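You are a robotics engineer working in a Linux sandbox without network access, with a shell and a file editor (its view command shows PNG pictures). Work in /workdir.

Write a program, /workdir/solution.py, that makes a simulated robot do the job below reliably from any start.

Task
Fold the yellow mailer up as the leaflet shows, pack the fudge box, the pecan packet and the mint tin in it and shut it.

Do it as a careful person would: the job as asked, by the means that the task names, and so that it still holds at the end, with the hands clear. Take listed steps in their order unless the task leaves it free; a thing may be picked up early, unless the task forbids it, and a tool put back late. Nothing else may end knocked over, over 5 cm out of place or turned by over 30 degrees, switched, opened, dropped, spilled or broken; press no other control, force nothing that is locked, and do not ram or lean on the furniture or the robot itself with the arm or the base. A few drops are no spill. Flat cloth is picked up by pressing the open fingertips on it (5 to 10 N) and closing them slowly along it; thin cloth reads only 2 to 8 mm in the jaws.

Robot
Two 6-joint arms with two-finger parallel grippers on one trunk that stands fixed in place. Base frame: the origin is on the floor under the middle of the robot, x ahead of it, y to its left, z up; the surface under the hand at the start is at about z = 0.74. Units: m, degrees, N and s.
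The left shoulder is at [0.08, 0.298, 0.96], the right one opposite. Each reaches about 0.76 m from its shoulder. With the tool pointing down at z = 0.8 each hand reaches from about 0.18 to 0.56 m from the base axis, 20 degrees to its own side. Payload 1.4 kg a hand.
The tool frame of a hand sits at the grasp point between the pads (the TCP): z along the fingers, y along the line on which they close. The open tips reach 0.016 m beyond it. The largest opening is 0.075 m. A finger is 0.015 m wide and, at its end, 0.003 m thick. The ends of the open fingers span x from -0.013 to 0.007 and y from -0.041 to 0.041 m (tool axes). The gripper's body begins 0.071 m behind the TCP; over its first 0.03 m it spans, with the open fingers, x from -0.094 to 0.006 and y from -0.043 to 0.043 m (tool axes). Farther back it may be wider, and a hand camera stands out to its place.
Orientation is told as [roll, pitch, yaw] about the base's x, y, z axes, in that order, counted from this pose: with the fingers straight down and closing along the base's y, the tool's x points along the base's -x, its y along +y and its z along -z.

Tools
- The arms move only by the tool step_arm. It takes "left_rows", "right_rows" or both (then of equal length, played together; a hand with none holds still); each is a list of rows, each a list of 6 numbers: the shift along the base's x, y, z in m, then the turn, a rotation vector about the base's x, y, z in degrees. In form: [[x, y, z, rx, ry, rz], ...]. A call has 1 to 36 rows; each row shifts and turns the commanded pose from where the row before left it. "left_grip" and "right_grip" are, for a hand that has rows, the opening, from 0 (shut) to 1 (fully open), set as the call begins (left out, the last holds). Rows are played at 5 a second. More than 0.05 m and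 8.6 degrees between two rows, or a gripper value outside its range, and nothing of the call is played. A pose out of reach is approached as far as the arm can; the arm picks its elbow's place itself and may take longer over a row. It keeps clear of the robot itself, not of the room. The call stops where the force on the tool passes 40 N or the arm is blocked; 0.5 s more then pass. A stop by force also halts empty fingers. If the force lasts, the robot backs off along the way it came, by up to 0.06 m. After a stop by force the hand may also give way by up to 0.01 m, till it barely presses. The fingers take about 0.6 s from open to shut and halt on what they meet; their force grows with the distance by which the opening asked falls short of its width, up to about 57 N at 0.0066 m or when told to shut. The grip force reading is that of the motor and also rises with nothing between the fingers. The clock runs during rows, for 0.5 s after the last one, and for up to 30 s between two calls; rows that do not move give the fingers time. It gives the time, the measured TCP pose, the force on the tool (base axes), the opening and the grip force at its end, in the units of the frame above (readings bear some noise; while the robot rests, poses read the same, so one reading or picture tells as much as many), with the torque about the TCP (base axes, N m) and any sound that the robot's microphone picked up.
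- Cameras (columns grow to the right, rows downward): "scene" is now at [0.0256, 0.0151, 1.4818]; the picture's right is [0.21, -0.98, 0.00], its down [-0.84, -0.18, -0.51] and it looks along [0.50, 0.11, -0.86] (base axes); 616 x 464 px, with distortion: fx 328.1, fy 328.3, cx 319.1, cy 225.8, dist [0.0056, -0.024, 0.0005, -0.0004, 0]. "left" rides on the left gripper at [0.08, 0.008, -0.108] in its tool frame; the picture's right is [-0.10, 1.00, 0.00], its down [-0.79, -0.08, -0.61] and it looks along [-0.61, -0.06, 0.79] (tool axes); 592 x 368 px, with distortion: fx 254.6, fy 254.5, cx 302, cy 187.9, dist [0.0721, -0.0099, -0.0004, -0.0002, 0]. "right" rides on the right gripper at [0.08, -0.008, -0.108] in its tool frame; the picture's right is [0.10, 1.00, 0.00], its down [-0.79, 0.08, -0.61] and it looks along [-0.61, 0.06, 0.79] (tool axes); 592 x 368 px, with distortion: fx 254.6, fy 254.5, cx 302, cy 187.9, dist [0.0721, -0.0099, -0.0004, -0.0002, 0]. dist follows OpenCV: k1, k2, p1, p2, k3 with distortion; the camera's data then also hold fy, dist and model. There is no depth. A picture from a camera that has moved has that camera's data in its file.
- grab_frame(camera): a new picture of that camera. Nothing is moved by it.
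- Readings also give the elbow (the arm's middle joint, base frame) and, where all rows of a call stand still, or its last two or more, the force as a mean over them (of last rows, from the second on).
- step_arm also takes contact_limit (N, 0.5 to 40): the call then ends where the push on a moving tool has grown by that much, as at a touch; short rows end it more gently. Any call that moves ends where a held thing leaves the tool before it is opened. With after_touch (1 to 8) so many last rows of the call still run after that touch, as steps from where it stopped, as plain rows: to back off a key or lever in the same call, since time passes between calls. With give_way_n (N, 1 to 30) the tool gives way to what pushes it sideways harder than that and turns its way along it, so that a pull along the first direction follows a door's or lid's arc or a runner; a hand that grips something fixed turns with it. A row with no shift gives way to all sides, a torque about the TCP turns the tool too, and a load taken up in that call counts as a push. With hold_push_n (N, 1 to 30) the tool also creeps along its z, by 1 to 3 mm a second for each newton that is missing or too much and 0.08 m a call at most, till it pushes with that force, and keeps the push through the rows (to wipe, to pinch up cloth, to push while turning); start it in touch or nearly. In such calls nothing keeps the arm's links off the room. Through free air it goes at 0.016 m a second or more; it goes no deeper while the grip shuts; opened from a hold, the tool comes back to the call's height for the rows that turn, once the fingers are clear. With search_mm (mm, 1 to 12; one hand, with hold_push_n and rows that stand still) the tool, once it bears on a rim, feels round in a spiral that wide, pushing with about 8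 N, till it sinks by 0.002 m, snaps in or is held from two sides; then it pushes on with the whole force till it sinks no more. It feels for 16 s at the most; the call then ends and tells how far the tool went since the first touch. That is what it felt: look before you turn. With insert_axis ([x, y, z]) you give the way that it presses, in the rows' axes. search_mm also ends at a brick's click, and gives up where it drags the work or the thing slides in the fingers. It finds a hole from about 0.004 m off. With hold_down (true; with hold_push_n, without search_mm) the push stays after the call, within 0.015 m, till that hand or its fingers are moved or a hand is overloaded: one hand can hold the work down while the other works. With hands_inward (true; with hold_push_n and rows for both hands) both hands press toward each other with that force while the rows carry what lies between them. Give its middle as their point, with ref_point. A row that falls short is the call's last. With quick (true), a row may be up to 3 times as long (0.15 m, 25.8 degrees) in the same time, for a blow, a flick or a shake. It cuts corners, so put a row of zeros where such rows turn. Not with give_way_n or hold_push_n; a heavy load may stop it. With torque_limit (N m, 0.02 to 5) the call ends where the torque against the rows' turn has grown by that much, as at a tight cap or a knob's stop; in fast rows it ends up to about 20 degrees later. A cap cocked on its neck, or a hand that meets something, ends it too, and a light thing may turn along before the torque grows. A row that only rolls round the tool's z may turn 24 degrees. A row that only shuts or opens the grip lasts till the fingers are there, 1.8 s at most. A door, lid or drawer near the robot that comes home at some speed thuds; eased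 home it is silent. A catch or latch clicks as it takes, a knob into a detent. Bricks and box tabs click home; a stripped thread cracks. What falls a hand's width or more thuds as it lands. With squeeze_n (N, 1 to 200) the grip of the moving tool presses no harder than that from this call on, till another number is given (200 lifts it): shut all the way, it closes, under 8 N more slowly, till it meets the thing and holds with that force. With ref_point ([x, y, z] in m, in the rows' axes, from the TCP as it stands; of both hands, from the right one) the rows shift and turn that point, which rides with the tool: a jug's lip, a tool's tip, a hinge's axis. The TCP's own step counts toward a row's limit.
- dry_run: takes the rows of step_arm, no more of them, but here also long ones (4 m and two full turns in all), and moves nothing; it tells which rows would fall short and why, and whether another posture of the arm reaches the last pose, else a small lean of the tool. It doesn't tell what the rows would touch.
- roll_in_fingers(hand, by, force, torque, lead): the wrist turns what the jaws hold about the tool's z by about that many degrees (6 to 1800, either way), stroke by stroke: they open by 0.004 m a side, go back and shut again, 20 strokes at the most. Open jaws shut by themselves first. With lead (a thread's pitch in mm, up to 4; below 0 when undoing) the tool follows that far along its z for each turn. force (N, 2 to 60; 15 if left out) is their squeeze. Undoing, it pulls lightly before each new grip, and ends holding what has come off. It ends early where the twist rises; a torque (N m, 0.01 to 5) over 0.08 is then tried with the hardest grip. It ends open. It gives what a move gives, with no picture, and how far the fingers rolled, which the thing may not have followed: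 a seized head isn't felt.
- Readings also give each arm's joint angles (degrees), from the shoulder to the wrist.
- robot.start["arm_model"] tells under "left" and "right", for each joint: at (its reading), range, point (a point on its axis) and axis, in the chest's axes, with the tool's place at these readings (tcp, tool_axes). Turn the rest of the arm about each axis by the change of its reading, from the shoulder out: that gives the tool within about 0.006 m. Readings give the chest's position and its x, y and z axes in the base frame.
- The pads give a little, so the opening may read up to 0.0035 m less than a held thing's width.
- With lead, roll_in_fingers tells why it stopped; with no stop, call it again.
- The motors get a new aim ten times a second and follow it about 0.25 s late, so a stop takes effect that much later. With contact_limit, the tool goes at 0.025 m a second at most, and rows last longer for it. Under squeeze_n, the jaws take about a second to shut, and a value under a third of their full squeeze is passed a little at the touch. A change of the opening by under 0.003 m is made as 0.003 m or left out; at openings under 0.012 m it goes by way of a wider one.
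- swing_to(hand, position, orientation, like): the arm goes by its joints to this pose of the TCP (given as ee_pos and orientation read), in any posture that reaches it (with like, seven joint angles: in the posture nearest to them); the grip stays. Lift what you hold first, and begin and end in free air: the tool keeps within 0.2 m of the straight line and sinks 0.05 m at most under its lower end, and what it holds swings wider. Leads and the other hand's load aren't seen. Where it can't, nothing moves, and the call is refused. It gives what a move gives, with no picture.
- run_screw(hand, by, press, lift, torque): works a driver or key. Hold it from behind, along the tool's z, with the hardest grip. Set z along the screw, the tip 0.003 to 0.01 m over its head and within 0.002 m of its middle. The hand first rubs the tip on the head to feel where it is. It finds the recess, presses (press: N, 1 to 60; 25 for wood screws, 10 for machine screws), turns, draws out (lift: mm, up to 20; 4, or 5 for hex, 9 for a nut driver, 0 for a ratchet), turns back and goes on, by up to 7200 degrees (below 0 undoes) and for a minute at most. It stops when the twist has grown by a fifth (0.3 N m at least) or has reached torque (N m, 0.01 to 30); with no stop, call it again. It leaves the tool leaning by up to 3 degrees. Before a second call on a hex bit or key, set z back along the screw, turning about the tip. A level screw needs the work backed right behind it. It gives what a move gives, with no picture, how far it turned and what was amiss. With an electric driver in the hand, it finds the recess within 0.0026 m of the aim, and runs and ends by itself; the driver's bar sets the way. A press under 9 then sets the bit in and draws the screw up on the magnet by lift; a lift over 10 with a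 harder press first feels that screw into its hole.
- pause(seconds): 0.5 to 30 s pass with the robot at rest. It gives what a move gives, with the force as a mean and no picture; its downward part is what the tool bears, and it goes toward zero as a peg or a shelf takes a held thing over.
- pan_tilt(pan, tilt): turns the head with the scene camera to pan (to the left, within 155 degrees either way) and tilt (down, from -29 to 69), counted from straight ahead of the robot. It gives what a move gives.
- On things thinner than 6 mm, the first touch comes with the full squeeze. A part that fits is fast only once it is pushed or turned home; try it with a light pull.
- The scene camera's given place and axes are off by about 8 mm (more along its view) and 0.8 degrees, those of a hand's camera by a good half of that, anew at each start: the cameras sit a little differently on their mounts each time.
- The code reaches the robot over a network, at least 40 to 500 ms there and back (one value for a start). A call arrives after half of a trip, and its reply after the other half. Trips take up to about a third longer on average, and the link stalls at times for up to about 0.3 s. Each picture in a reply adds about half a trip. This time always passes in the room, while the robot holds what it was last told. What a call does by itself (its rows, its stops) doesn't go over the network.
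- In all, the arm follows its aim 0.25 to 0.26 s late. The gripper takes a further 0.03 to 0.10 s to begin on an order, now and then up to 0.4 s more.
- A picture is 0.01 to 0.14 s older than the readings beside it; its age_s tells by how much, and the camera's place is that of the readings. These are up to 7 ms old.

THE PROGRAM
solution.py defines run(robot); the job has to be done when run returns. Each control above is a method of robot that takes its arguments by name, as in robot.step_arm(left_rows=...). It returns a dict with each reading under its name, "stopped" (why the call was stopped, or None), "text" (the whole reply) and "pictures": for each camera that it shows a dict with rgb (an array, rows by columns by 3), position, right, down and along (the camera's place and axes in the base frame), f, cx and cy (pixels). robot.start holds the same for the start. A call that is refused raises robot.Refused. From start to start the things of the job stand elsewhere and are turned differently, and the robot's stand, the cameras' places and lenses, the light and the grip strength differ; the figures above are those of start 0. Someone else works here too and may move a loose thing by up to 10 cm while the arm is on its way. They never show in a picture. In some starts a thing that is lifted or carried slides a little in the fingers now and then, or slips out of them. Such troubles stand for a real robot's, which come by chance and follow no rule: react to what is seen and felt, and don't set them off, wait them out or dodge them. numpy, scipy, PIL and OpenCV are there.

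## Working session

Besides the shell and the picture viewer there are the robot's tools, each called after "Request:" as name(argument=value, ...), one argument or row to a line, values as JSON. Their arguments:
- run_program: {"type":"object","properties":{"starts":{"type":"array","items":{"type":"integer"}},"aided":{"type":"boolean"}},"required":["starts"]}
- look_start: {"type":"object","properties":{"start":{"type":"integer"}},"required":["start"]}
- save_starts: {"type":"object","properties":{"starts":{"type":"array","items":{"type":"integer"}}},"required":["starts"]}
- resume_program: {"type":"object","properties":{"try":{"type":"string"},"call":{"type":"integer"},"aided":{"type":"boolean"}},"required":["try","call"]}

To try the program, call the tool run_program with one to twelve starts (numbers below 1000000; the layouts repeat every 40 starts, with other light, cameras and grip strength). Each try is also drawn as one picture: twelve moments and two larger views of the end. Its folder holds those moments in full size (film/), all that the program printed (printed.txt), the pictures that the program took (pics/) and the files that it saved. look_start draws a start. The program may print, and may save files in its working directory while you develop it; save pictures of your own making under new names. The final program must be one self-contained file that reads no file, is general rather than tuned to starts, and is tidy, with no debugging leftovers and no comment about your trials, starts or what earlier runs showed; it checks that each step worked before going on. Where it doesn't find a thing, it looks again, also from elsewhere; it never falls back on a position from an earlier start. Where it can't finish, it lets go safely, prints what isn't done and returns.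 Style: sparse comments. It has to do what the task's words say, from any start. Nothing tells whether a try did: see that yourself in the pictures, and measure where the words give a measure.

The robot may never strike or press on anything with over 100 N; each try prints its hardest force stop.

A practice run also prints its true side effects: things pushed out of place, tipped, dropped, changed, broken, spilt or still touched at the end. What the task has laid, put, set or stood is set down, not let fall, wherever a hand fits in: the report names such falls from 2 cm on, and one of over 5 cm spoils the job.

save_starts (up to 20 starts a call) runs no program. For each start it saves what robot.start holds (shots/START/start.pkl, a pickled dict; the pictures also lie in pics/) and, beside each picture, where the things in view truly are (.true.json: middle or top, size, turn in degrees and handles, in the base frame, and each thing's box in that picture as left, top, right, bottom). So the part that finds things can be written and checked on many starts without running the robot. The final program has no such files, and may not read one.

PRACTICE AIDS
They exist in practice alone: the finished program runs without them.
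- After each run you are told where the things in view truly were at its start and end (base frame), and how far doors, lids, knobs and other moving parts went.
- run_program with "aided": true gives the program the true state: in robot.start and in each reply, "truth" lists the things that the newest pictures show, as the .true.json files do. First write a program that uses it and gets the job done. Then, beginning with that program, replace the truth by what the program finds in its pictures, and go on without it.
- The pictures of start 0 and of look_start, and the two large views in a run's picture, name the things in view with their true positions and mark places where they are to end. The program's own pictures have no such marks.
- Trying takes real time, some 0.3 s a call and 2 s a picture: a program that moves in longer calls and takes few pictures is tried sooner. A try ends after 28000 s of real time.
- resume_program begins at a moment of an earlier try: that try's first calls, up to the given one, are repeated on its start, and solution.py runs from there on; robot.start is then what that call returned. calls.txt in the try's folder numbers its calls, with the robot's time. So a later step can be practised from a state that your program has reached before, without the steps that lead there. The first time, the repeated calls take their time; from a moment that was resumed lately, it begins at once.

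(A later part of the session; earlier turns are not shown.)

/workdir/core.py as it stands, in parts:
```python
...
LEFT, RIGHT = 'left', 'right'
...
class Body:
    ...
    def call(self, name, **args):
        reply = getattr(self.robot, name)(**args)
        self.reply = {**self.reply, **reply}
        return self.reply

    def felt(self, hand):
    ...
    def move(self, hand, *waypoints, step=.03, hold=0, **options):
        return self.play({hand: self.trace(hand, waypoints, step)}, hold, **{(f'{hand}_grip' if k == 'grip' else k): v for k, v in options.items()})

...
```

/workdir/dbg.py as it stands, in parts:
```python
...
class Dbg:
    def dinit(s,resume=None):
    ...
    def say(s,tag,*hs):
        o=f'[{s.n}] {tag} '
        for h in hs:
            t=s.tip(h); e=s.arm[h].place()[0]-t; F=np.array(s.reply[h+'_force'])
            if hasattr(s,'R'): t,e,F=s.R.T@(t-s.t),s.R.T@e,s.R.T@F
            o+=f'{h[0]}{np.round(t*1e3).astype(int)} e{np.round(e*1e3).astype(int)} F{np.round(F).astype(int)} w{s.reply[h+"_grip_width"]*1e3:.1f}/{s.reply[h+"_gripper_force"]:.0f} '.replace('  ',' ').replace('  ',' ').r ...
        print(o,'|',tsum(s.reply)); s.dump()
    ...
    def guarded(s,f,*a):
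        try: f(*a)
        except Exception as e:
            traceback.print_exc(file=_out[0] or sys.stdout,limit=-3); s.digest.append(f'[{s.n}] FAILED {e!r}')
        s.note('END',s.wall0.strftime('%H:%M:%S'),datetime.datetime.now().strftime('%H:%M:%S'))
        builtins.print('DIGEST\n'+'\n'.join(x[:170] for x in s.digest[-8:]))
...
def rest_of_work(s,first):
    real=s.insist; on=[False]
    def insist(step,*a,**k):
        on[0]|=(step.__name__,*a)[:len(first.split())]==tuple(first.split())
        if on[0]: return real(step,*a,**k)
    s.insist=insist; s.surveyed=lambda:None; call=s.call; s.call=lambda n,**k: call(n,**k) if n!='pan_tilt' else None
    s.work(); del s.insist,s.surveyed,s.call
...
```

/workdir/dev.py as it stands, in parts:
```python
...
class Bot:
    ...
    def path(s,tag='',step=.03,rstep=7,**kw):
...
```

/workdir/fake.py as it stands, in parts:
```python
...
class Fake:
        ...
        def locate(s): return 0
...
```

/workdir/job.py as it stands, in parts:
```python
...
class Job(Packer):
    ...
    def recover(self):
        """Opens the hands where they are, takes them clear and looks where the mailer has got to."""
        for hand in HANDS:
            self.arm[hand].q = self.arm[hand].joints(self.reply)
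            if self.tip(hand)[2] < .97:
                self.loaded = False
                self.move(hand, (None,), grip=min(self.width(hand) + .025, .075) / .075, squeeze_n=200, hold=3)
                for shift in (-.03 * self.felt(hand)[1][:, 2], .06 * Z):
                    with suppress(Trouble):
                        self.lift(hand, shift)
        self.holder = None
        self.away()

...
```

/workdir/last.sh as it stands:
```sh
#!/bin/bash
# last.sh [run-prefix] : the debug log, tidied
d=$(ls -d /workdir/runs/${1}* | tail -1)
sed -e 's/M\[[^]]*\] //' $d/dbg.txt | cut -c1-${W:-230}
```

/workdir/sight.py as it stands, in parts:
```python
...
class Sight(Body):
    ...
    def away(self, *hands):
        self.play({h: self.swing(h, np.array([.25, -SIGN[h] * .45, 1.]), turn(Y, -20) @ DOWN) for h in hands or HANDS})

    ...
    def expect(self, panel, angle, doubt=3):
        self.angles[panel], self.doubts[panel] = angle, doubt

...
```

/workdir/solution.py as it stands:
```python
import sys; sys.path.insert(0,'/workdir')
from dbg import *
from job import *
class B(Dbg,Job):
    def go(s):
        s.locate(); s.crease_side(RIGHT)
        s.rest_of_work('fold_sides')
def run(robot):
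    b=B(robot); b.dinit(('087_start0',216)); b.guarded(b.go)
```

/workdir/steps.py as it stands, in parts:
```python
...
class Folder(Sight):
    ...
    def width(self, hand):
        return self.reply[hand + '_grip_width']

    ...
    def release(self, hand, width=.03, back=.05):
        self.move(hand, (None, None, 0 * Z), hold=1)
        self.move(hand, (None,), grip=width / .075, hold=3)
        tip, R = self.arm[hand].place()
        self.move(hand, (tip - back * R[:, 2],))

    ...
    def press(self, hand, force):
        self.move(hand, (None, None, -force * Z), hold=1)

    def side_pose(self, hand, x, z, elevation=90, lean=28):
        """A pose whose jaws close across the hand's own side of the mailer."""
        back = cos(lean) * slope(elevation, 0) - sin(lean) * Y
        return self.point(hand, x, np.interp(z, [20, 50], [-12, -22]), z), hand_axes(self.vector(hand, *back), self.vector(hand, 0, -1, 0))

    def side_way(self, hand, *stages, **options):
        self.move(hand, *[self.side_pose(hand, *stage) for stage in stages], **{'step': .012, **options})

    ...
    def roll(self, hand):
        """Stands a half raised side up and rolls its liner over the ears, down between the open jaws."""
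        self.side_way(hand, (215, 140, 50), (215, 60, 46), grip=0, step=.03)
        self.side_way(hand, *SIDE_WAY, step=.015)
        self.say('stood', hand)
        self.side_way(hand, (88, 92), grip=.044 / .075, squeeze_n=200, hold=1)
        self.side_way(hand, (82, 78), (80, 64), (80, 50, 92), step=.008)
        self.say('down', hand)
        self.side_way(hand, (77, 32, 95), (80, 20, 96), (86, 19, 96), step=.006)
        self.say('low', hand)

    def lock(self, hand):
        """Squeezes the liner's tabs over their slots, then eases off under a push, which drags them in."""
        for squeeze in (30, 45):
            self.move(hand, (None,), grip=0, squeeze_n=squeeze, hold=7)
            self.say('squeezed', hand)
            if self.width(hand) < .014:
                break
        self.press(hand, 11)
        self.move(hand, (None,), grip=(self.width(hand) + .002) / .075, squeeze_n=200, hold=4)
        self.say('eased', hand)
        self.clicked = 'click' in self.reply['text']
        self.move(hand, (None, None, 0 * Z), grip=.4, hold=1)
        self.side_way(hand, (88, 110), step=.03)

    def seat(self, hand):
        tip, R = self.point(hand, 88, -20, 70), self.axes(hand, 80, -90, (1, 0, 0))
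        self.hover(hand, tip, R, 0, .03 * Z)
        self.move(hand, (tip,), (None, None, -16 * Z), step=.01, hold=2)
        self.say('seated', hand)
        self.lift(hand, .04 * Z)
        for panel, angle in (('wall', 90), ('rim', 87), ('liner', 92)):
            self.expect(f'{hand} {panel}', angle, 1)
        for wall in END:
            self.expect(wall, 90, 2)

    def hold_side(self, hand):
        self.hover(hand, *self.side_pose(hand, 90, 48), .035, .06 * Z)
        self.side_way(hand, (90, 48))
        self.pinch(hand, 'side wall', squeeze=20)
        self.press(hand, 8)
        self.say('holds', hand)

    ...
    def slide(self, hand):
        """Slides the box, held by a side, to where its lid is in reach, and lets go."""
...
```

Request:
resume_program(
  try="087_start0",
  call=216,
  aided=true,
)

```text
start 0: the program ran to its end; ended at 540 s after 43 calls; force stops 0; side effects: care box right front ear is still touched; care box right side is still touched; care box right roll is still touched; care box left inner is still touched; care box right inner is still touched; picture: runs/088_start0/film.png
truly, at the start (base frame, m): yellow mailer middle [0.4, 0.108, 0.741], turned -89.0 degrees; fudge box middle [0.301, 0.407, 0.749], turned -158.0 degrees; yellow mailer inside top [0.404, 0.108, 0.743], turned -89.0 degrees; pecan packet middle [0.553, 0.327, 0.748], turned -106.0 degrees; mint tin middle [0.438, -0.321, 0.748], turned 178.0 degrees; yellow mailer right front ear middle [0.317, -0.007, 0.741], turned to -0.0 degrees (shut 90.0, open 0.0); yellow mailer left front ear middle [0.313, 0.22, 0.741], turned to -0.0 degrees (shut 90.0, open 0.0); yellow mailer right outer wall middle [0.402, -0.018, 0.741], turned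 to -0.0 degrees (shut 90.0, open 0.0); yellow mailer front wall middle [0.314, 0.106, 0.741], turned to 0.0 degrees (shut 90.0, open 0.0); yellow mailer right wall top middle [0.403, -0.054, 0.741], turned to 0.0 degrees (shut 90.0, open 0.0); yellow mailer left wall top middle [0.398, 0.27, 0.741], turned to 0.0 degrees (shut 90.0, open 0.0); yellow mailer right inner wall middle [0.403, -0.089, 0.741], turned to 0.0 degrees (shut 90.0, open 0.0); yellow mailer left inner wall middle [0.397, 0.305, 0.741], turned to 0.0 degrees (shut 90.0, open 0.0); yellow mailer left outer wall middle [0.398, 0.234, 0.741], turned to -0.0 degrees (shut 90.0, open 0.0); yellow mailer left back ear middle [0.483, 0.223, 0.741], turned to 0.0 degrees (shut 90.0, open 0.0); yellow mailer right back ear middle [0.487, -0.004, 0.741], turned to 0.0 degrees (shut 90.0, open 0.0)
truly, at the end (base frame, m): yellow mailer middle [0.399, 0.0, 0.741], turned -90.0 degrees; fudge box middle [0.301, 0.407, 0.749], turned -158.0 degrees; yellow mailer inside top [0.403, 0.0, 0.743], turned -90.0 degrees; pecan packet middle [0.508, 0.428, 0.748], turned -20.0 degrees; yellow mailer right wall top middle [0.399, -0.093, 0.81], turned to 0.6 degrees (shut 90.0, open 0.0); yellow mailer left inner wall middle [0.4, 0.129, 0.775], turned to 73.7 degrees (shut 90.0, open 0.0); yellow mailer right front ear middle [0.368, -0.09, 0.773], turned to 89.8 degrees (shut 90.0, open 0.0); yellow mailer left wall top middle [0.4, 0.158, 0.758], turned to 69.3 degrees (shut 90.0, open 0.0); yellow mailer right outer wall middle [0.399, -0.093, 0.774], turned to 90.4 degrees (shut 90.0, open 0.0); yellow mailer left front ear middle [0.368, 0.094, 0.773], turned to 79.4 degrees (shut 90.0, open 0.0); yellow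 mailer right inner wall middle [0.399, -0.09, 0.845], turned to 3.2 degrees (shut 90.0, open 0.0); yellow mailer left outer wall middle [0.4, 0.125, 0.748], turned to 11.3 degrees (shut 90.0, open 0.0); yellow mailer right back ear middle [0.43, -0.09, 0.773], turned to 91.1 degrees (shut 90.0, open 0.0); yellow mailer left back ear middle [0.431, 0.094, 0.773], turned to 79.4 degrees (shut 90.0, open 0.0); yellow mailer front wall middle [0.344, 0.0, 0.774], turned to 88.3 degrees (shut 90.0, open 0.0); yellow mailer right lid wing middle [0.455, -0.106, 0.859], turned to 0.9 degrees (shut 90.0, open 0.0)
truly, parts that move: yellow mailer right front ear turns from 90 (shut) to 0 (open) degrees: -0 at the start, -8.9 to 148.8 on the way, 89.8 at the end; yellow mailer left front ear turns from 90 (shut) to 0 (open) degrees: -0 at the start, -5.9 to 151.2 on the way, 79.4 at the end; yellow mailer right outer wall turns from 90 (shut) to 0 (open) degrees: -0 at the start, -1.8 to 90.4 on the way, 90.4 at the end; yellow mailer front wall turns from 90 (shut) to 0 (open) degrees: 0 at the start, 0 to 140.7 on the way, 88.3 at the end; yellow mailer right wall top turns from 90 (shut) to 0 (open) degrees: 0 at the start, -3.1 to 9.9 on the way, 0.6 at the end; yellow mailer left wall top turns from 90 (shut) to 0 (open) degrees: 0 at the start, -4.5 to 99.1 on the way, 69.3 at the end; yellow mailer right inner wall turns from 90 (shut) to 0 (open) degrees: 0 at the start, 0 to 49.9 on the way, 3.2 at the end; yellow mailer left inner wall turns from 90 (shut) to 0 (open) degrees: 0 at the start, 0 to 111 on the way, 73.7 at the end
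DIGEST
[256] see q0.84 err(-36.2,0.4,-2.5) 
[259] 540s TROUBLE fold_sides the side wall is not in the fingers hold_side>pinch>check_hold | M[0.399, 0.0, 0.741] y-90 t0 F=88 B=89 lfe=79 rfe=90 lbe=79 rbe=91 lo=11 lt
[259] FAILED Trouble('the side wall is not in the fingers')
[259] 540s END 01:42:27 01:44:44 | M[0.399, 0.0, 0.741] y-90 t0 F=88 B=89 lfe=79 rfe=90 lbe=79 rbe=91 lo=11 lt=69.3 li=73.7 ro=90.4 ri=3
```

```bash
cd /workdir && W=190 ./last.sh | sed -e 's/lfe=.. rfe=.. lbe=.. rbe=.. //' | head -90
```

```text
[217] see q0.97 err(-0.6,-0.9,0.4) moved 5/1 B~58 | y-91 t0 F=77 B=58 lo=42 lt=1 li=24 ri=18 
[219] low r[234 -19 4] e[3 7 3] F[0 0 1] w0.0/0  | y-91 t0 F=77 B=58 lfe=77 rfe=76 lbe=75 lo=42 lt=1 li=24 ri=18 
[220] under r[218 -17 4] e[-1 5 3] F[3 0 1] w0.0/0  | y-91 t0 F=77 B=58 lo=42 lt=1 li=24 ri=20 
[221] stood r[87 -15 96] e[3 -7 -4] F[2 -1 2] w0.0/0  | y-91 t0 F=77 B=58 lo=42 lt=1 li=24 ro=82.1 rt=10 ri=45 
[222] 466s STEP fold_sides
[223] see q0.97 err(-0.1,-1.3,0.3) moved 1/-0 B~58 | y-91 t0 F=77 B=58 lfe=77 rfe=76 lbe=75 lo=42 lt=1 li=24 ro=40 rt=1 ri=24 
[225] stood r[96 -23 52] e[-4 1 -1] F[2 -2 2] w45.6/1  | y-91 t0 F=77 B=58 lo=42 lt=1 li=24 ro=70.7 rt=2 ri=26 
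[226] front l[-62 -56 44] e[4 -3 4] F[-2 -2 6] w2.3/57 r[97 -23 51] e[-5 1 0] F[4 -1 2] w45.6/0  | y-91 t0 F=89 B=58 lo=38 lt=1 li=24 ro=70.2 rt=2 ri=27 
[227] pinched r[94 -20 56] e[-2 -2 -5] F[3 -3 7] w5.1/57  | y-90 t0 F=88 B=58 lo=38 lt=1 li=24 ro=90.4 rt=1 ri=4 
[232] see q0.98 err(-2.6,-0.8,-1.0) moved 3/-0 B~57 | y-90 t0 F=88 B=58 lo=38 lt=1 li=24 ro=90.4 rt=1 ri=4 
[235] pinched l[-96 49 42] e[-1 1 5] F[0 -1 4] w2.7/14  | y-90 t0 F=88 B=58 lo=38 lt=1 li=24 ro=90.4 rt=1 ri=4 lw=1 
[236] upright l[-90 25 34] e[-1 -1 5] F[1 4 2] w2.7/14  | y-89 t0 F=88 B=89 lo=38 lt=1 li=24 ro=90.4 rt=2 ri=4 
[242] see q0.97 err(-1.3,-1.4,0.3) moved 2/1 B~89 | y-90 t0 F=88 B=89 rfe=90 rbe=90 lt=1 li=24 ro=90.4 rt=1 ri=3 rw=1 
[244] stood l[-89 -17 90] e[-1 -5 2] F[-2 -2 1] w0.0/44  | y-90 t0 F=88 B=89 lo=89.8 lt=4 li=26 ro=90.4 rt=1 ri=3 
[246] down l[-76 -16 52] e[-4 -6 -2] F[-1 -1 3] w44.5/0  | y-90 t0 F=88 B=89 lo=89.0 lt=82.7 li=46 ro=90.4 rt=1 ri=3 
[247] low l[-79 -8 20] e[-7 -4 -1] F[3 0 1] w44.5/0  | y-90 t0 F=88 B=89 lo=90.2 lt=99.1 li=54 ro=90.4 rt=1 ri=3 
[248] squeezed l[-89 -7 21] e[3 -5 -2] F[-5 0 3] w10.5/27  | y-91 t0 F=88 B=89 lo=90.4 lt=69.1 li=110.9 ro=90.4 rt=1 ri=3 
[250] eased l[-89 -14 14] e[3 2 5] F[-1 3 6] w11.3/2  | y-90 t0 F=88 B=89 lo=90.3 lt=70.3 li=109.7 ro=90.4 rt=1 ri=3 
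[254] seated l[-88 -25 69] e[0 5 1] F[0 0 22] w0.0/41  | y-90 t0 F=88 B=89 lo=51 lt=50 li=69.1 ro=90.4 ri=3 
[256] see q0.84 err(-36.2,0.4,-2.5) moved 37/-3  | y-90 t0 F=88 B=89 lfe=85 rfe=90 rbe=91 lo=50 lt=50 li=64.4 ro=90.4 ri=3 
[259] pinched l[-102 -25 38] e[12 4 10] F[-2 1 1] w0.0/5  | y-90 t0 F=88 B=89 lo=11 lt=69.3 li=73.7 ro=90.4 ri=3 
[259] 540s TROUBLE fold_sides the side wall is not in the fingers hold_side>pinch>check_hold
Traceback (most recent call last):
  File "/workdir/steps.py", line 459, in hold_side
    self.pinch(hand, 'side wall', squeeze=20)
    ~~~~~~~~~~^^^^^^^^^^^^^^^^^^^^^^^^^^^^^^^
  File "/workdir/steps.py", line 190, in pinch
    self.check_hold(hand, panel)
    ~~~~~~~~~~~~~~~^^^^^^^^^^^^^
  File "/workdir/steps.py", line 194, in check_hold
    raise Trouble(f'the {panel} is not in the fingers')
core.Trouble: the side wall is not in the fingers
[259] 540s END 01:42:27 01:44:44
```

```bash
cd /workdir && for r in 056 057 058 059 060 061 062 063 064 065; do echo == $r; grep -h "stood\|down\|low\|squeez\|eased\|seat\|click\|press" runs/${r}_*/printed.txt | sed -e 's/M\[[^]]*\] //' -e 's/[lr][fb]e=[-0-9]* //g' | cut -c1-170 | head -12; done 2>/dev/null | head -90
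```

```text
== 056
[187] stood l[-90 -21 93] e[0 -1 -1] F[-1 0 0] w0.0/44 r[92 -24 56] e[4 -4 -5] F[5 -3 16] w5.1/57  | y-90 t0 F=86 lo=90 li=20 ro=90 ri=1 
[191] down l[-80 -16 58] e[-2 -6 -6] F[0 -1 3] w44.5/0  | y-90 t0 F=86 lo=90 li=57 ro=90 ri=1 
== 057
[175] stood l[-94 -20 92] e[2 -2 -2] F[-2 0 1] w0.0/44  | y-91 t0 F=86 B=56 lo=87 lt=4 li=20 ro=90 rt=1 ri=1 
[189] stood l[-93 -23 92] e[3 1 0] F[-2 -1 -1] w0.0/35 r[92 -24 56] e[3 -4 -5] F[5 -2 17] w5.1/57  | y-90 t0 F=86 B=88 lo=88 lt=3 li=18 ro=90 ri=1 
[193] down l[-76 -20 55] e[-4 -2 -5] F[-2 -2 3] w44.5/0  | y-90 t0 F=86 B=88 lo=90 lt=92 li=30 ro=90 ri=1 
== 058
[194] low l[-74 -19 20] e[-6 -3 -7] F[0 0 4] w44.5/1  | y-90 t0 F=86 B=88 lo=90 lt=99 li=50 ro=90 ri=1 
== 059
== 060
== 061
  <211> heard: click, click
== 062
[229] stood r[92 -19 92] e[-2 -3 0] F[2 -1 0] w0.0/43  | y-90 t0 F=87 B=88 lo=90 lt=89 li=92 ro=90 rt=4 ri=16 
[231] down r[80 -17 54] e[0 -5 -4] F[2 -2 2] w44.1/0  | y-90 t0 F=87 B=88 lo=90 lt=89 li=92 ro=90 rt=95 ri=28 
[232] low r[76 -16 17] e[3 -6 -4] F[-1 1 3] w44.1/1  | y-90 t0 F=87 B=88 lo=90 lt=89 li=92 ro=90 rt=99 ri=52 
== 063
[234] squeezed r[90 -14 16] e[-4 -8 -5] F[4 1 3] w9.7/24  | y-89 t1 F=87 B=88 lo=90 lt=89 li=91 ro=90 rt=70 ri=110 
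[236] eased r[90 -14 16] e[-4 -8 -5] F[2 1 1] w10.5/6  | y-89 t0 F=87 B=88 lo=90 lt=89 li=91 ro=90 rt=69 ri=111 
[237] eased r[89 -15 16] e[-3 -7 -5] F[1 1 0] w14.4/1  | y-89 t0 F=87 B=88 lo=90 lt=89 li=91 ro=90 rt=69 ri=109 
[238] eased r[88 -15 16] e[-2 -7 -5] F[0 -1 0] w17.5/0  | y-89 t0 F=87 B=88 lo=90 lt=89 li=91 ro=90 rt=69 ri=109 
[243] seated r[92 -26 71] e[-4 6 -1] F[0 -1 23] w0.0/44  | y-89 t0 F=88 B=88 lo=90 lt=89 li=91 ro=90 rt=70 ri=108 
== 064
    b.move(h, (None,), grip=(width + more) / .075, squeeze_n=200, hold=2)
== 065
[232] low r[79 -7 23] e[7 -5 -4] F[-2 1 1] w44.1/0  | y-90 t0 F=87 B=88 lo=89.6 lt=88.9 li=91.5 ro=89.9 rt=98.9 ri=50 
[233] squeezed r[86 -5 25] e[0 -7 -6] F[3 1 3] w17.9/19  | y-89 t0 F=87 B=88 lo=90.1 lt=88.9 li=91.5 ro=90.4 rt=73.8 ri=96.9 
  <235> heard: click, click
[235] eased r[91 -20 9] e[-5 8 10] F[0 2 4] w12.5/1  | y-90 t0 F=86 B=89 lo=89.8 lt=89.0 li=91.5 ro=89.9 rt=80.0 ri=100.3 
[236] eased r[93 -21 9] e[-7 9 10] F[0 3 5] w15.2/0  | y-90 t0 F=86 B=89 lo=89.8 lt=89.0 li=91.5 ro=89.7 rt=80.0 ri=100.2 
[240] seated r[91 -24 69] e[-3 4 1] F[1 0 19] w0.0/41  | y-90 t0 F=89 B=89 lo=89.7 lt=89.0 li=91.4 ro=90.4 rt=87.2 ri=92.4 L=-1 
```

```bash
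cd /workdir && for r in 059 060 061 064; do echo == $r; grep -v "^import\|^from\|^class\|^$" runs/${r}_*/solution.py | cut -c1-190 | head -16; grep -v "^ *File\|^    \|Traceback" runs/${r}_*/printed.txt | sed -e 's/M\[[^]]*\] //' -e 's/[lr][fb]e=[-0-9]* //g' -e 's/y-[0-9]* t0 F=8. B=8. //' | cut -c1-140 | head -16; done 2>/dev/null; grep -h "press\|tabs\|squeez" old/*.py | head
```

```text
== 059
    pass
def run(robot):
    b=B(robot); b.dinit(('058',194)); k='left'; h='right'
    def at(width,z,tilt): return 94.75-width/2+(67-z)*np.tan(np.radians(tilt))+1, z, 90+tilt
    b.side_way(k, at(26,12,6), grip=32 / 75, step=.003, hold=1); b.say('w', k)
    for f in (12,20,30,45):
        b.move(k, (None,),grip=0,squeeze_n=f,hold=6); b.say(f's{f}',k)
        if 'click' in b.reply['text']: break
    b.locate(); b.look(k)
    b.move(k,(None,),grip=.4,hold=4); b.say('opened',k)
    b.move(k,b.side_pose(k,90,120)); b.locate(); b.say('up',k); b.look(k)
[195] w l[-82 -16 19] e[-7 -6 -7] F[1 0 3] w30.8/4  | lo=90 lt=96 li=64 ro=90 ri=1 
[196] s12 l[-83 -16 19] e[-5 -6 -7] F[-1 -1 3] w25.7/9  | lo=90 lt=85 li=79 ro=90 ri=1 
[197] s20 l[-90 -17 20] e[1 -5 -8] F[-5 0 5] w10.5/20  | lo=90 lt=70 li=110 ro=90 ri=1 
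[198] s30 l[-90 -16 20] e[1 -6 -8] F[-5 -3 4] w10.5/26  | lo=90 lt=70 li=110 ro=90 ri=1 
[199] s45 l[-89 -16 21] e[1 -6 -9] F[-8 -1 6] w9.4/57  | y-91 t1 F=86 B=88 lo=90 lt=69 li=111 ro=90 rt=1 ri=1 
[202] opened l[-85 -20 21] e[-3 -4 -9] F[0 1 1] w30.0/0  | lo=89 lt=70 li=96 ro=90 ri=1 
[204] up l[-85 -18 125] e[-3 -4 -5] F[2 1 -1] w30.0/0  | lo=51 lt=53 li=63 ro=90 ri=1 
== 060
    pass
def run(robot):
    b=B(robot); b.dinit(('059',197)); k='left'; h='right'
    for f in (10,6,4,2.5,1.5):
        b.move(k, (None,),grip=0,squeeze_n=f,hold=6); b.say(f's{f}',k)
        if 'click' in b.reply['text']: break
    for w in (13,16,19):
        if 'click' in b.reply['text']: break
        b.move(k, (None,),grip=w/75,squeeze_n=200,hold=4); b.say(f'w{w}',k)
    b.move(k,(None,),grip=.4,hold=4); b.say('opened',k)
    b.move(k,b.side_pose(k,90,120)); b.locate(); b.say('up',k); b.look(k)
[198] s10 l[-90 -17 19] e[1 -5 -7] F[-3 0 2] w10.9/12  | lo=90 lt=70 li=110 ro=90 ri=1 
[199] s6 l[-90 -17 19] e[1 -6 -7] F[-2 0 2] w10.9/7  | lo=90 lt=71 li=109 ro=90 ri=1 
[200] s4 l[-90 -17 19] e[1 -6 -7] F[-2 0 1] w10.9/7  | lo=90 lt=71 li=109 ro=90 ri=1 
[201] s2.5 l[-90 -17 19] e[1 -6 -7] F[-3 0 2] w11.3/6  | lo=90 lt=71 li=109 ro=90 ri=1 
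[202] s1.5 l[-90 -17 19] e[1 -6 -7] F[-2 0 2] w11.3/6  | lo=90 lt=71 li=109 ro=90 ri=1 
[203] w13 l[-90 -17 19] e[2 -5 -7] F[-3 0 1] w11.3/4  | lo=90 lt=72 li=109 ro=90 ri=1 
[204] w16 l[-90 -17 19] e[1 -5 -7] F[0 1 0] w15.6/0  | lo=90 lt=75 li=104 ro=90 ri=1 
[205] w19 l[-90 -17 19] e[1 -5 -7] F[-1 2 1] w18.3/0  | lo=90 lt=75 li=104 ro=90 ri=1 
[206] opened l[-90 -17 19] e[1 -5 -7] F[0 2 1] w30.4/0  | lo=90 lt=75 li=104 ro=90 ri=1 
[208] up l[-86 -20 122] e[-3 -3 -2] F[0 0 0] w30.4/0  | lo=90 lt=76 li=104 ro=90 ri=1 
== 061
    pass
def run(robot):
    b=B(robot); b.dinit(('060',208)); k='left'; h='right'
    R=b.axes(k,90,0,(1,0,0))
    b.hover(k,b.point(k,88,-12,72),R,.02,.03*Z); b.say('over',k)
    b.move(k,(b.point(k,88,-12,70),),step=.01,hold=1); b.say('on',k)
    for f in (6,12,18,26):
        b.press(k,f); b.say(f'p{f}',k)
    b.look(k)
    b.press(k,0); b.say('0',k)
    b.move(k,(b.point(k,88,-12,120),)); b.locate(); b.say('up',k); b.look(k)
[209] over l[-88 -13 102] e[0 1 0] F[-2 -2 0] w20.3/0  | lo=90 lt=76 li=103 ro=90 ri=1 
[210] on l[-89 -15 73] e[1 3 -3] F[0 -1 3] w20.3/0  | lo=90 lt=79 li=100 ro=90 ri=1 
  <211> heard: click, click
[211] p6 l[-89 -16 72] e[1 4 -2] F[0 0 9] w20.3/0  | lo=90 lt=81 li=99 ro=90 ri=1 
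[212] p12 l[-88 -16 70] e[0 4 0] F[-1 -1 15] w20.3/0  | lo=90 lt=88 li=92 ro=90 ri=1 
[213] p18 l[-88 -17 69] e[0 5 1] F[0 -1 21] w20.3/0  | lo=90 lt=89 li=92 ro=90 ri=1 
[214] p26 l[-90 -19 66] e[2 7 4] F[-1 -1 27] w20.3/0  | lo=90 lt=90 li=91 ro=90 ri=1 
[216] 0 l[-89 -15 71] e[1 3 -1] F[1 0 6] w20.3/0  | lo=90 lt=90 li=91 ro=90 ri=1 L=-2 
[218] up l[-84 -9 121] e[-4 -3 -1] F[1 -1 -1] w20.3/0  | lo=90 lt=89 li=91 ro=90 ri=1 L=-2 
== 064
    pass
def run(robot):
    b=B(robot); b.dinit(('063',234)); k='left'; h='right'
    b.move(h,(None,),grip=0,squeeze_n=10,hold=6); b.say('s10',h)
    for f in (8,14,20,26):
        b.press(h,f); b.say(f'p{f}',h)
    width=b.width(h)
    for more in (.002, .005, .008):
        b.move(h, (None,), grip=(width + more) / .075, squeeze_n=200, hold=2)
        b.say('eased', h)
[235] s10 r[89 -14 16] e[-3 -8 -5] F[4 0 2] w9.7/24  | y-89 t1 F=87 B=88 lo=90.4 lt=89.1 li=91.3 ro=90.4 rt=69.6 ri=110.4 
[236] p8 r[89 -16 14] e[-3 -6 -3] F[3 1 5] w9.7/24  | lo=90.0 lt=89.1 li=91.3 ro=90.4 rt=69.6 ri=110.4 
[237] p14 r[91 -17 13] e[-5 -5 -2] F[2 2 12] w9.7/24  | lo=89.8 lt=89.1 li=91.3 ro=90.4 rt=69.6 ri=110.4 
[238] p20 r[92 -19 13] e[-6 -3 -2] F[4 2 18] w9.7/24  | lo=89.8 lt=89.1 li=91.3 ro=90.4 rt=69.8 ri=110.3 
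[239] p26 r[94 -21 10] e[-8 -1 1] F[4 1 23] w9.7/24  | lo=89.8 lt=89.1 li=91.3 ro=90.4 rt=70.2 ri=109.8 
  <240> stops so far: 1, the hardest at 40 N stopped in row 2 (right hand): the force on the tool passed its limit at 40 N (the readings are
core.Trouble: stopped in row 2 (right hand): the force on the tool passed its limit at 40 N (the readings are from after the stop); the comm
np.set_printoptions(precision=4,suppress=True,linewidth=200)
        s.move(hand,pose(a0,w,1,1,-.002),pose(a0,w,N,1,-.002),step=.004,hold=1); s.say('pressed',hand)
        s.move(hand,pose(a0,length+d,N,1,-.002),step=.002,hold=6,grip=0,squeeze_n=sq); s.say('caught',hand)
            s.move(hand,pose(a0,length+d),step=.002,hold=6,grip=(length-.012)/.075,squeeze_n=sq); s.say('caught',hand)
        s.move(hand,pose(a0,length),step=.002,hold=3,grip=0,squeeze_n=14); s.say('caught',hand)
        s.move(hand,(s.tip(hand)+.002*Z,None,0*Z),squeeze_n=200,grip=0,hold=4); s.say('pinch',hand)
        """Sets the fingertips down at that point and presses."""
            self.move(hand, span_pose(*place, level, length + behind, 12), step=.002, hold=6, grip=(length - .012) / .075, squeeze_n=8)
        self.move(hand, (tip,), grip=0, squeeze_n=200, step=.003, hold=4)
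        self.move(hand, (None,), grip=0, squeeze_n=200, hold=4)
```

```bash
cd /workdir && cat > solution.py <<'E'
import sys; sys.path.insert(0,'/workdir')
from dbg import *
from job import *
class B(Dbg,Job):
    def go(s):
        h=LEFT
        for w in (17,):
            s.move(h,(None,),grip=w/75,squeeze_n=200,hold=3); s.say(f'open{w}',h)
        for f in (4,7,12):
            s.side_way(h,(88,34,94),grip=17/75,squeeze_n=200,hold=1); s.say('up',h)
            s.side_way(h,(88,30,94),step=.004); s.say('up',h)
            tip,R=s.side_pose(h,88,10,94)
            s.move(h,(tip,R,-f*Z),step=.002,grip=0,squeeze_n=f,hold=1); s.say(f'slide{f}',h)
            if 'click' in s.reply['text']: break
            s.move(h,(None,None,0*Z),grip=17/75,squeeze_n=200,hold=2); s.say('open',h)
def run(robot):
    b=B(robot); b.dinit(('088_start0',248)); b.guarded(b.go)
E
```

```text
(no output)
```

Request:
resume_program(
  try="088_start0",
  call=248,
  aided=true,
)

```text
start 0: the program ran to its end; ended at 537 s after 12 calls; force stops 0; side effects: care box right front ear is still touched; care box right side is still touched; care box right roll is still touched; care box left side is still touched; care box left inner is still touched; care box front is still touched; picture: runs/089_start0/film.png
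truly, at the start (base frame, m): yellow mailer middle [0.4, 0.108, 0.741], turned -89.0 degrees; fudge box middle [0.301, 0.407, 0.749], turned -158.0 degrees; yellow mailer inside top [0.404, 0.108, 0.743], turned -89.0 degrees; pecan packet middle [0.553, 0.327, 0.748], turned -106.0 degrees; mint tin middle [0.438, -0.321, 0.748], turned 178.0 degrees; yellow mailer right front ear middle [0.317, -0.007, 0.741], turned to -0.0 degrees (shut 90.0, open 0.0); yellow mailer left front ear middle [0.313, 0.22, 0.741], turned to -0.0 degrees (shut 90.0, open 0.0); yellow mailer right outer wall middle [0.402, -0.018, 0.741], turned to -0.0 degrees (shut 90.0, open 0.0); yellow mailer front wall middle [0.314, 0.106, 0.741], turned to 0.0 degrees (shut 90.0, open 0.0); yellow mailer right wall top middle [0.403, -0.054, 0.741], turned to 0.0 degrees (shut 90.0, open 0.0); yellow mailer left wall top middle [0.398, 0.27, 0.741], turned to 0.0 degrees (shut 90.0, open 0.0); yellow mailer right inner wall middle [0.403, -0.089, 0.741], turned to 0.0 degrees (shut 90.0, open 0.0); yellow mailer left inner wall middle [0.397, 0.305, 0.741], turned to 0.0 degrees (shut 90.0, open 0.0); yellow mailer left outer wall middle [0.398, 0.234, 0.741], turned to -0.0 degrees (shut 90.0, open 0.0); yellow mailer left back ear middle [0.483, 0.223, 0.741], turned to 0.0 degrees (shut 90.0, open 0.0); yellow mailer right back ear middle [0.487, -0.004, 0.741], turned to 0.0 degrees (shut 90.0, open 0.0)
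truly, at the end (base frame, m): yellow mailer middle [0.399, 0.0, 0.741], turned -90.0 degrees; fudge box middle [0.301, 0.407, 0.749], turned -158.0 degrees; yellow mailer inside top [0.403, 0.0, 0.743], turned -90.0 degrees; yellow mailer left front ear middle [0.369, 0.09, 0.773], turned to 90.0 degrees (shut 90.0, open 0.0); yellow mailer left outer wall middle [0.4, 0.093, 0.774], turned to 90.4 degrees (shut 90.0, open 0.0); yellow mailer left inner wall middle [0.4, 0.086, 0.776], turned to 100.7 degrees (shut 90.0, open 0.0); yellow mailer right wall top middle [0.398, -0.093, 0.81], turned to 0.5 degrees (shut 90.0, open 0.0); yellow mailer right front ear middle [0.367, -0.09, 0.773], turned to 89.8 degrees (shut 90.0, open 0.0); yellow mailer left wall top middle [0.4, 0.089, 0.807], turned to 79.6 degrees (shut 90.0, open 0.0); yellow mailer right outer wall middle [0.398, -0.093, 0.774], turned to 90.4 degrees (shut 90.0, open 0.0); yellow mailer right inner wall middle [0.398, -0.091, 0.845], turned to 3.2 degrees (shut 90.0, open 0.0); yellow mailer left back ear middle [0.431, 0.089, 0.773], turned to 90.0 degrees (shut 90.0, open 0.0); yellow mailer right back ear middle [0.429, -0.09, 0.773], turned to 91.3 degrees (shut 90.0, open 0.0); yellow mailer front wall middle [0.344, 0.0, 0.774], turned to 88.3 degrees (shut 90.0, open 0.0); yellow mailer right lid wing middle [0.455, -0.107, 0.859], turned to 0.9 degrees (shut 90.0, open 0.0); yellow mailer back wall middle [0.454, -0.001, 0.774], turned to 88.7 degrees (shut 90.0, open 0.0)
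truly, parts that move: yellow mailer right front ear turns from 90 (shut) to 0 (open) degrees: -0 at the start, -0 to 89.9 on the way, 89.8 at the end; yellow mailer left front ear turns from 90 (shut) to 0 (open) degrees: -0 at the start, -0 to 90 on the way, 90 at the end; yellow mailer right outer wall turns from 90 (shut) to 0 (open) degrees: -0 at the start, -0 to 90.4 on the way, 90.4 at the end; yellow mailer front wall turns from 90 (shut) to 0 (open) degrees: 0 at the start, 0 to 88.6 on the way, 88.3 at the end; yellow mailer right wall top turns from 90 (shut) to 0 (open) degrees: 0 at the start, -0.7 to 9.9 on the way, 0.5 at the end; yellow mailer left wall top turns from 90 (shut) to 0 (open) degrees: 0 at the start, 0 to 79.6 on the way, 79.6 at the end; yellow mailer right inner wall turns from 90 (shut) to 0 (open) degrees: 0 at the start, 0 to 45.1 on the way, 3.2 at the end; yellow mailer left inner wall turns from 90 (shut) to 0 (open) degrees: 0 at the start, 0 to 110.9 on the way, 100.7 at the end
DIGEST
[260] 537s END 01:49:30 01:50:06 | M[0.399, 0.0, 0.741] y-90 t0 F=88 B=89 lfe=90 rfe=90 lbe=90 rbe=91 lo=90.4 lt=78.9 li=100.7 ro=90.4 ri=3
```

```bash
cd /workdir && W=190 ./last.sh | sed -e 's/lfe=.. rfe=.. lbe=.. rbe=.. //' | head -90
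```

```text
[249] open17 l[-87 -8 21] e[1 -4 -2] F[-1 2 1] w16.8/0  | y-91 t0 F=88 B=89 lo=89.7 lt=69.6 li=107.1 ro=90.4 rt=1 ri=3 rw=1 
[250] up l[-88 -15 29] e[0 -2 5] F[1 2 0] w16.4/0  | y-90 t0 F=88 B=89 lo=89.7 lt=69.6 li=107.1 ro=90.4 rt=1 ri=3 rw=1 
[251] up l[-90 -17 25] e[2 1 5] F[-1 0 2] w16.4/0  | y-90 t0 F=88 B=89 lo=89.7 lt=69.6 li=107.1 ro=90.4 rt=1 ri=3 rw=1 
[252] slide4 l[-88 -11 12] e[0 -1 -2] F[-2 -1 10] w13.3/4  | y-90 t0 F=88 B=89 lo=90.4 lt=69.3 li=108.5 ro=90.4 ri=3 
[253] open l[-88 -9 10] e[0 -3 0] F[-1 0 5] w17.2/0  | y-90 t0 F=88 B=89 lo=89.6 lt=71.4 li=105.4 ro=90.4 ri=3 
[254] up l[-87 -17 28] e[-1 0 6] F[1 0 -1] w17.5/1  | y-90 t0 F=88 B=89 lo=89.4 lt=72.7 li=100.8 ro=90.4 ri=3 
[255] up l[-88 -17 27] e[0 2 3] F[-2 -1 1] w17.5/0  | y-90 t0 F=88 B=89 lo=89.4 lt=72.7 li=100.8 ro=90.4 ri=3 
[256] slide7 l[-89 -11 9] e[1 -1 1] F[-6 -5 16] w9.4/44  | y-90 t0 F=88 B=89 lo=90.4 lt=71.9 li=107.7 ro=90.4 ri=3 
[257] open l[-93 -10 10] e[5 -2 0] F[-3 -1 8] w16.8/0  | y-90 t0 F=88 B=89 lo=89.8 lt=75.2 li=105.0 ro=90.4 ri=3 
[258] up l[-89 -18 28] e[1 1 6] F[1 0 -1] w16.8/0  | y-90 t0 F=88 B=89 lo=89.7 lt=75.1 li=103.4 ro=90.4 ri=3 
[259] up l[-88 -17 25] e[0 1 5] F[-2 -1 0] w16.8/0  | y-90 t0 F=88 B=89 lo=89.7 lt=75.5 li=103.0 ro=90.4 ri=3 
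  <260> heard: click, click
[260] slide12 l[-91 -17 19] e[3 5 -9] F[-3 -6 27] w9.7/19  | y-90 t0 F=88 B=89 lo=90.4 lt=78.9 li=100.7 ro=90.4 ri=3 
[260] 537s END 01:49:30 01:50:06
```

```bash
cd /workdir && python3 - <<'E'
s=open('steps.py').read()
a=s.index("    def lock(self"); b=s.index("    def seat(self")
s=s[:a]+'''    def lock(self, hand):
        """Squeezes the liner's tabs over their slots, then drags them down with a lighter grip till they click."""
        for squeeze in (30, 45):
            self.move(hand, (None,), grip=0, squeeze_n=squeeze, hold=7)
            self.say('squeezed', hand)
            if self.width(hand) < .014:
                break
        for push in (17, 21, 25, 25):
            self.side_way(hand, (88, 27, 94), grip=.017 / .075, squeeze_n=200, hold=1)
            self.move(hand, (None,), grip=0, squeeze_n=13, hold=5)
            self.say('gripped', hand)
            self.move(hand, (None, None, -push * Z), hold=2, contact_limit=30)
            self.say('dragged', hand)
            self.press(hand, 6)
            self.move(hand, (None,), grip=.017 / .075, squeeze_n=200, hold=2)
            self.press(hand, 0)
            self.say('eased', hand)
            if 'click' in self.sounds:
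                break
        self.side_way(hand, (88, 40), (88, 110), grip=.3, step=.03)

'''+s[b:]
s=s.replace('''        self.side_way(hand, (215, 140, 50), (215, 60, 46), grip=0, step=.03)
''','''        self.sounds = ''
        self.side_way(hand, (215, 140, 50), (215, 60, 46), grip=0, step=.03)
''')
open('steps.py','w').write(s)
s=open('core.py').read()
s=s.replace("        self.loaded = False\n","        self.loaded, self.sounds = False, ''\n",1)
s=s.replace("        self.reply = {**self.reply, **reply}\n","        self.reply = {**self.reply, **reply}\n        self.sounds += ''.join(re.findall('heard:.*', reply['text']))\n")
open('core.py','w').write(s)
E
cat > solution.py <<'E'
import sys; sys.path.insert(0,'/workdir')
from dbg import *
from job import *
class B(Dbg,Job):
    def go(self):
        self.lock(LEFT)
        self.seat(LEFT)
        self.locate()
        self.hold_side(LEFT)
        self.release(RIGHT, .04, .03)
        self.move(RIGHT, self.side_pose(RIGHT, 130, 150, 70))
        self.expect('right wall', 46)
        self.holder = LEFT
        self.locate()
        self.roll(RIGHT)
        self.lock(RIGHT)
        self.seat(RIGHT)
        self.away(RIGHT)
        self.slide(LEFT)
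        self.rest_of_work('pack')
def run(robot):
    b=B(robot); b.dinit(('088_start0',247)); b.guarded(b.go)
E
```

```text
(no output)
```

Request:
resume_program(
  try="088_start0",
  call=247,
  aided=true,
)

```text
start 0: the program ran to its end; ended at 831 s after 158 calls; force stops 0; side effects: care box flap is still touched; picture: runs/090_start0/film.png
truly, at the start (base frame, m): yellow mailer middle [0.4, 0.108, 0.741], turned -89.0 degrees; fudge box middle [0.301, 0.407, 0.749], turned -158.0 degrees; yellow mailer inside top [0.404, 0.108, 0.743], turned -89.0 degrees; pecan packet middle [0.553, 0.327, 0.748], turned -106.0 degrees; mint tin middle [0.438, -0.321, 0.748], turned 178.0 degrees; yellow mailer right front ear middle [0.317, -0.007, 0.741], turned to -0.0 degrees (shut 90.0, open 0.0); yellow mailer left front ear middle [0.313, 0.22, 0.741], turned to -0.0 degrees (shut 90.0, open 0.0); yellow mailer right outer wall middle [0.402, -0.018, 0.741], turned to -0.0 degrees (shut 90.0, open 0.0); yellow mailer front wall middle [0.314, 0.106, 0.741], turned to 0.0 degrees (shut 90.0, open 0.0); yellow mailer right wall top middle [0.403, -0.054, 0.741], turned to 0.0 degrees (shut 90.0, open 0.0); yellow mailer left wall top middle [0.398, 0.27, 0.741], turned to 0.0 degrees (shut 90.0, open 0.0); yellow mailer right inner wall middle [0.403, -0.089, 0.741], turned to 0.0 degrees (shut 90.0, open 0.0); yellow mailer left inner wall middle [0.397, 0.305, 0.741], turned to 0.0 degrees (shut 90.0, open 0.0); yellow mailer left outer wall middle [0.398, 0.234, 0.741], turned to -0.0 degrees (shut 90.0, open 0.0); yellow mailer left back ear middle [0.483, 0.223, 0.741], turned to 0.0 degrees (shut 90.0, open 0.0); yellow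 mailer right back ear middle [0.487, -0.004, 0.741], turned to 0.0 degrees (shut 90.0, open 0.0)
truly, at the end (base frame, m): yellow mailer middle [0.411, -0.009, 0.741], turned -88.0 degrees; fudge box middle [0.412, -0.009, 0.752], turned -180.0 degrees; pecan packet middle [0.4, -0.008, 0.769], turned 0.0 degrees; yellow mailer tuck flap middle [0.33, -0.011, 0.808], turned to 3.4 degrees (shut 90.0, open 0.0); yellow mailer back wall middle [0.464, -0.007, 0.774], turned to 91.2 degrees (shut 90.0, open 0.0); yellow mailer front wall middle [0.356, -0.01, 0.774], turned to 89.5 degrees (shut 90.0, open 0.0); yellow mailer lid middle [0.411, -0.009, 0.808], turned to 87.6 degrees (shut 90.0, open 0.0); yellow mailer right lid wing middle [0.413, -0.091, 0.784], turned to 89.0 degrees (shut 90.0, open 0.0); yellow mailer right front ear middle [0.383, -0.1, 0.773], turned to 89.5 degrees (shut 90.0, open 0.0); yellow mailer right inner wall middle [0.413, -0.095, 0.775], turned to 92.0 degrees (shut 90.0, open 0.0); yellow mailer right outer wall middle [0.413, -0.102, 0.774], turned to 89.6 degrees (shut 90.0, open 0.0); yellow mailer left lid wing middle [0.408, 0.073, 0.784], turned to 89.0 degrees (shut 90.0, open 0.0); yellow mailer left inner wall middle [0.408, 0.077, 0.775], turned to 92.1 degrees (shut 90.0, open 0.0); yellow mailer right wall top middle [0.413, -0.099, 0.807], turned to 87.3 degrees (shut 90.0, open 0.0); yellow mailer left outer wall middle [0.408, 0.085, 0.774], turned to 89.6 degrees (shut 90.0, open 0.0); yellow mailer left front ear middle [0.378, 0.08, 0.773], turned to 89.5 degrees (shut 90.0, open 0.0)
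truly, parts that move: yellow mailer right front ear turns from 90 (shut) to 0 (open) degrees: -0 at the start, -0 to 90 on the way, 89.5 at the end; yellow mailer left front ear turns from 90 (shut) to 0 (open) degrees: -0 at the start, -0 to 90 on the way, 89.5 at the end; yellow mailer right outer wall turns from 90 (shut) to 0 (open) degrees: -0 at the start, -0 to 90.4 on the way, 89.6 at the end; yellow mailer front wall turns from 90 (shut) to 0 (open) degrees: 0 at the start, 0 to 89.5 on the way, 89.5 at the end; yellow mailer right wall top turns from 90 (shut) to 0 (open) degrees: 0 at the start, -0.7 to 99 on the way, 87.3 at the end; yellow mailer left wall top turns from 90 (shut) to 0 (open) degrees: 0 at the start, 0 to 88.3 on the way, 87.3 at the end; yellow mailer right inner wall turns from 90 (shut) to 0 (open) degrees: 0 at the start, 0 to 110.9 on the way, 92 at the end; yellow mailer left inner wall turns from 90 (shut) to 0 (open) degrees: 0 at the start, 0 to 111.2 on the way, 92.1 at the end
DIGEST
[405] 831s TROUBLE shut a move fell short bend_flap>move>play | M[0.411, -0.009, 0.741] y-88 t0 F=90 B=91 rfe=90 li=92.1 ro=89.6 rt=87.3 ri=92.0 L=88 lw=89 rw=89 T=3 
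[405] FAILED Trouble('a move fell short')
[405] 831s END 01:53:15 01:59:23 | M[0.411, -0.009, 0.741] y-88 t0 F=90 B=91 rfe=90 li=92.1 ro=89.6 rt=87.3 ri=92.0 L=88 lw=89 rw=89 T=3
```

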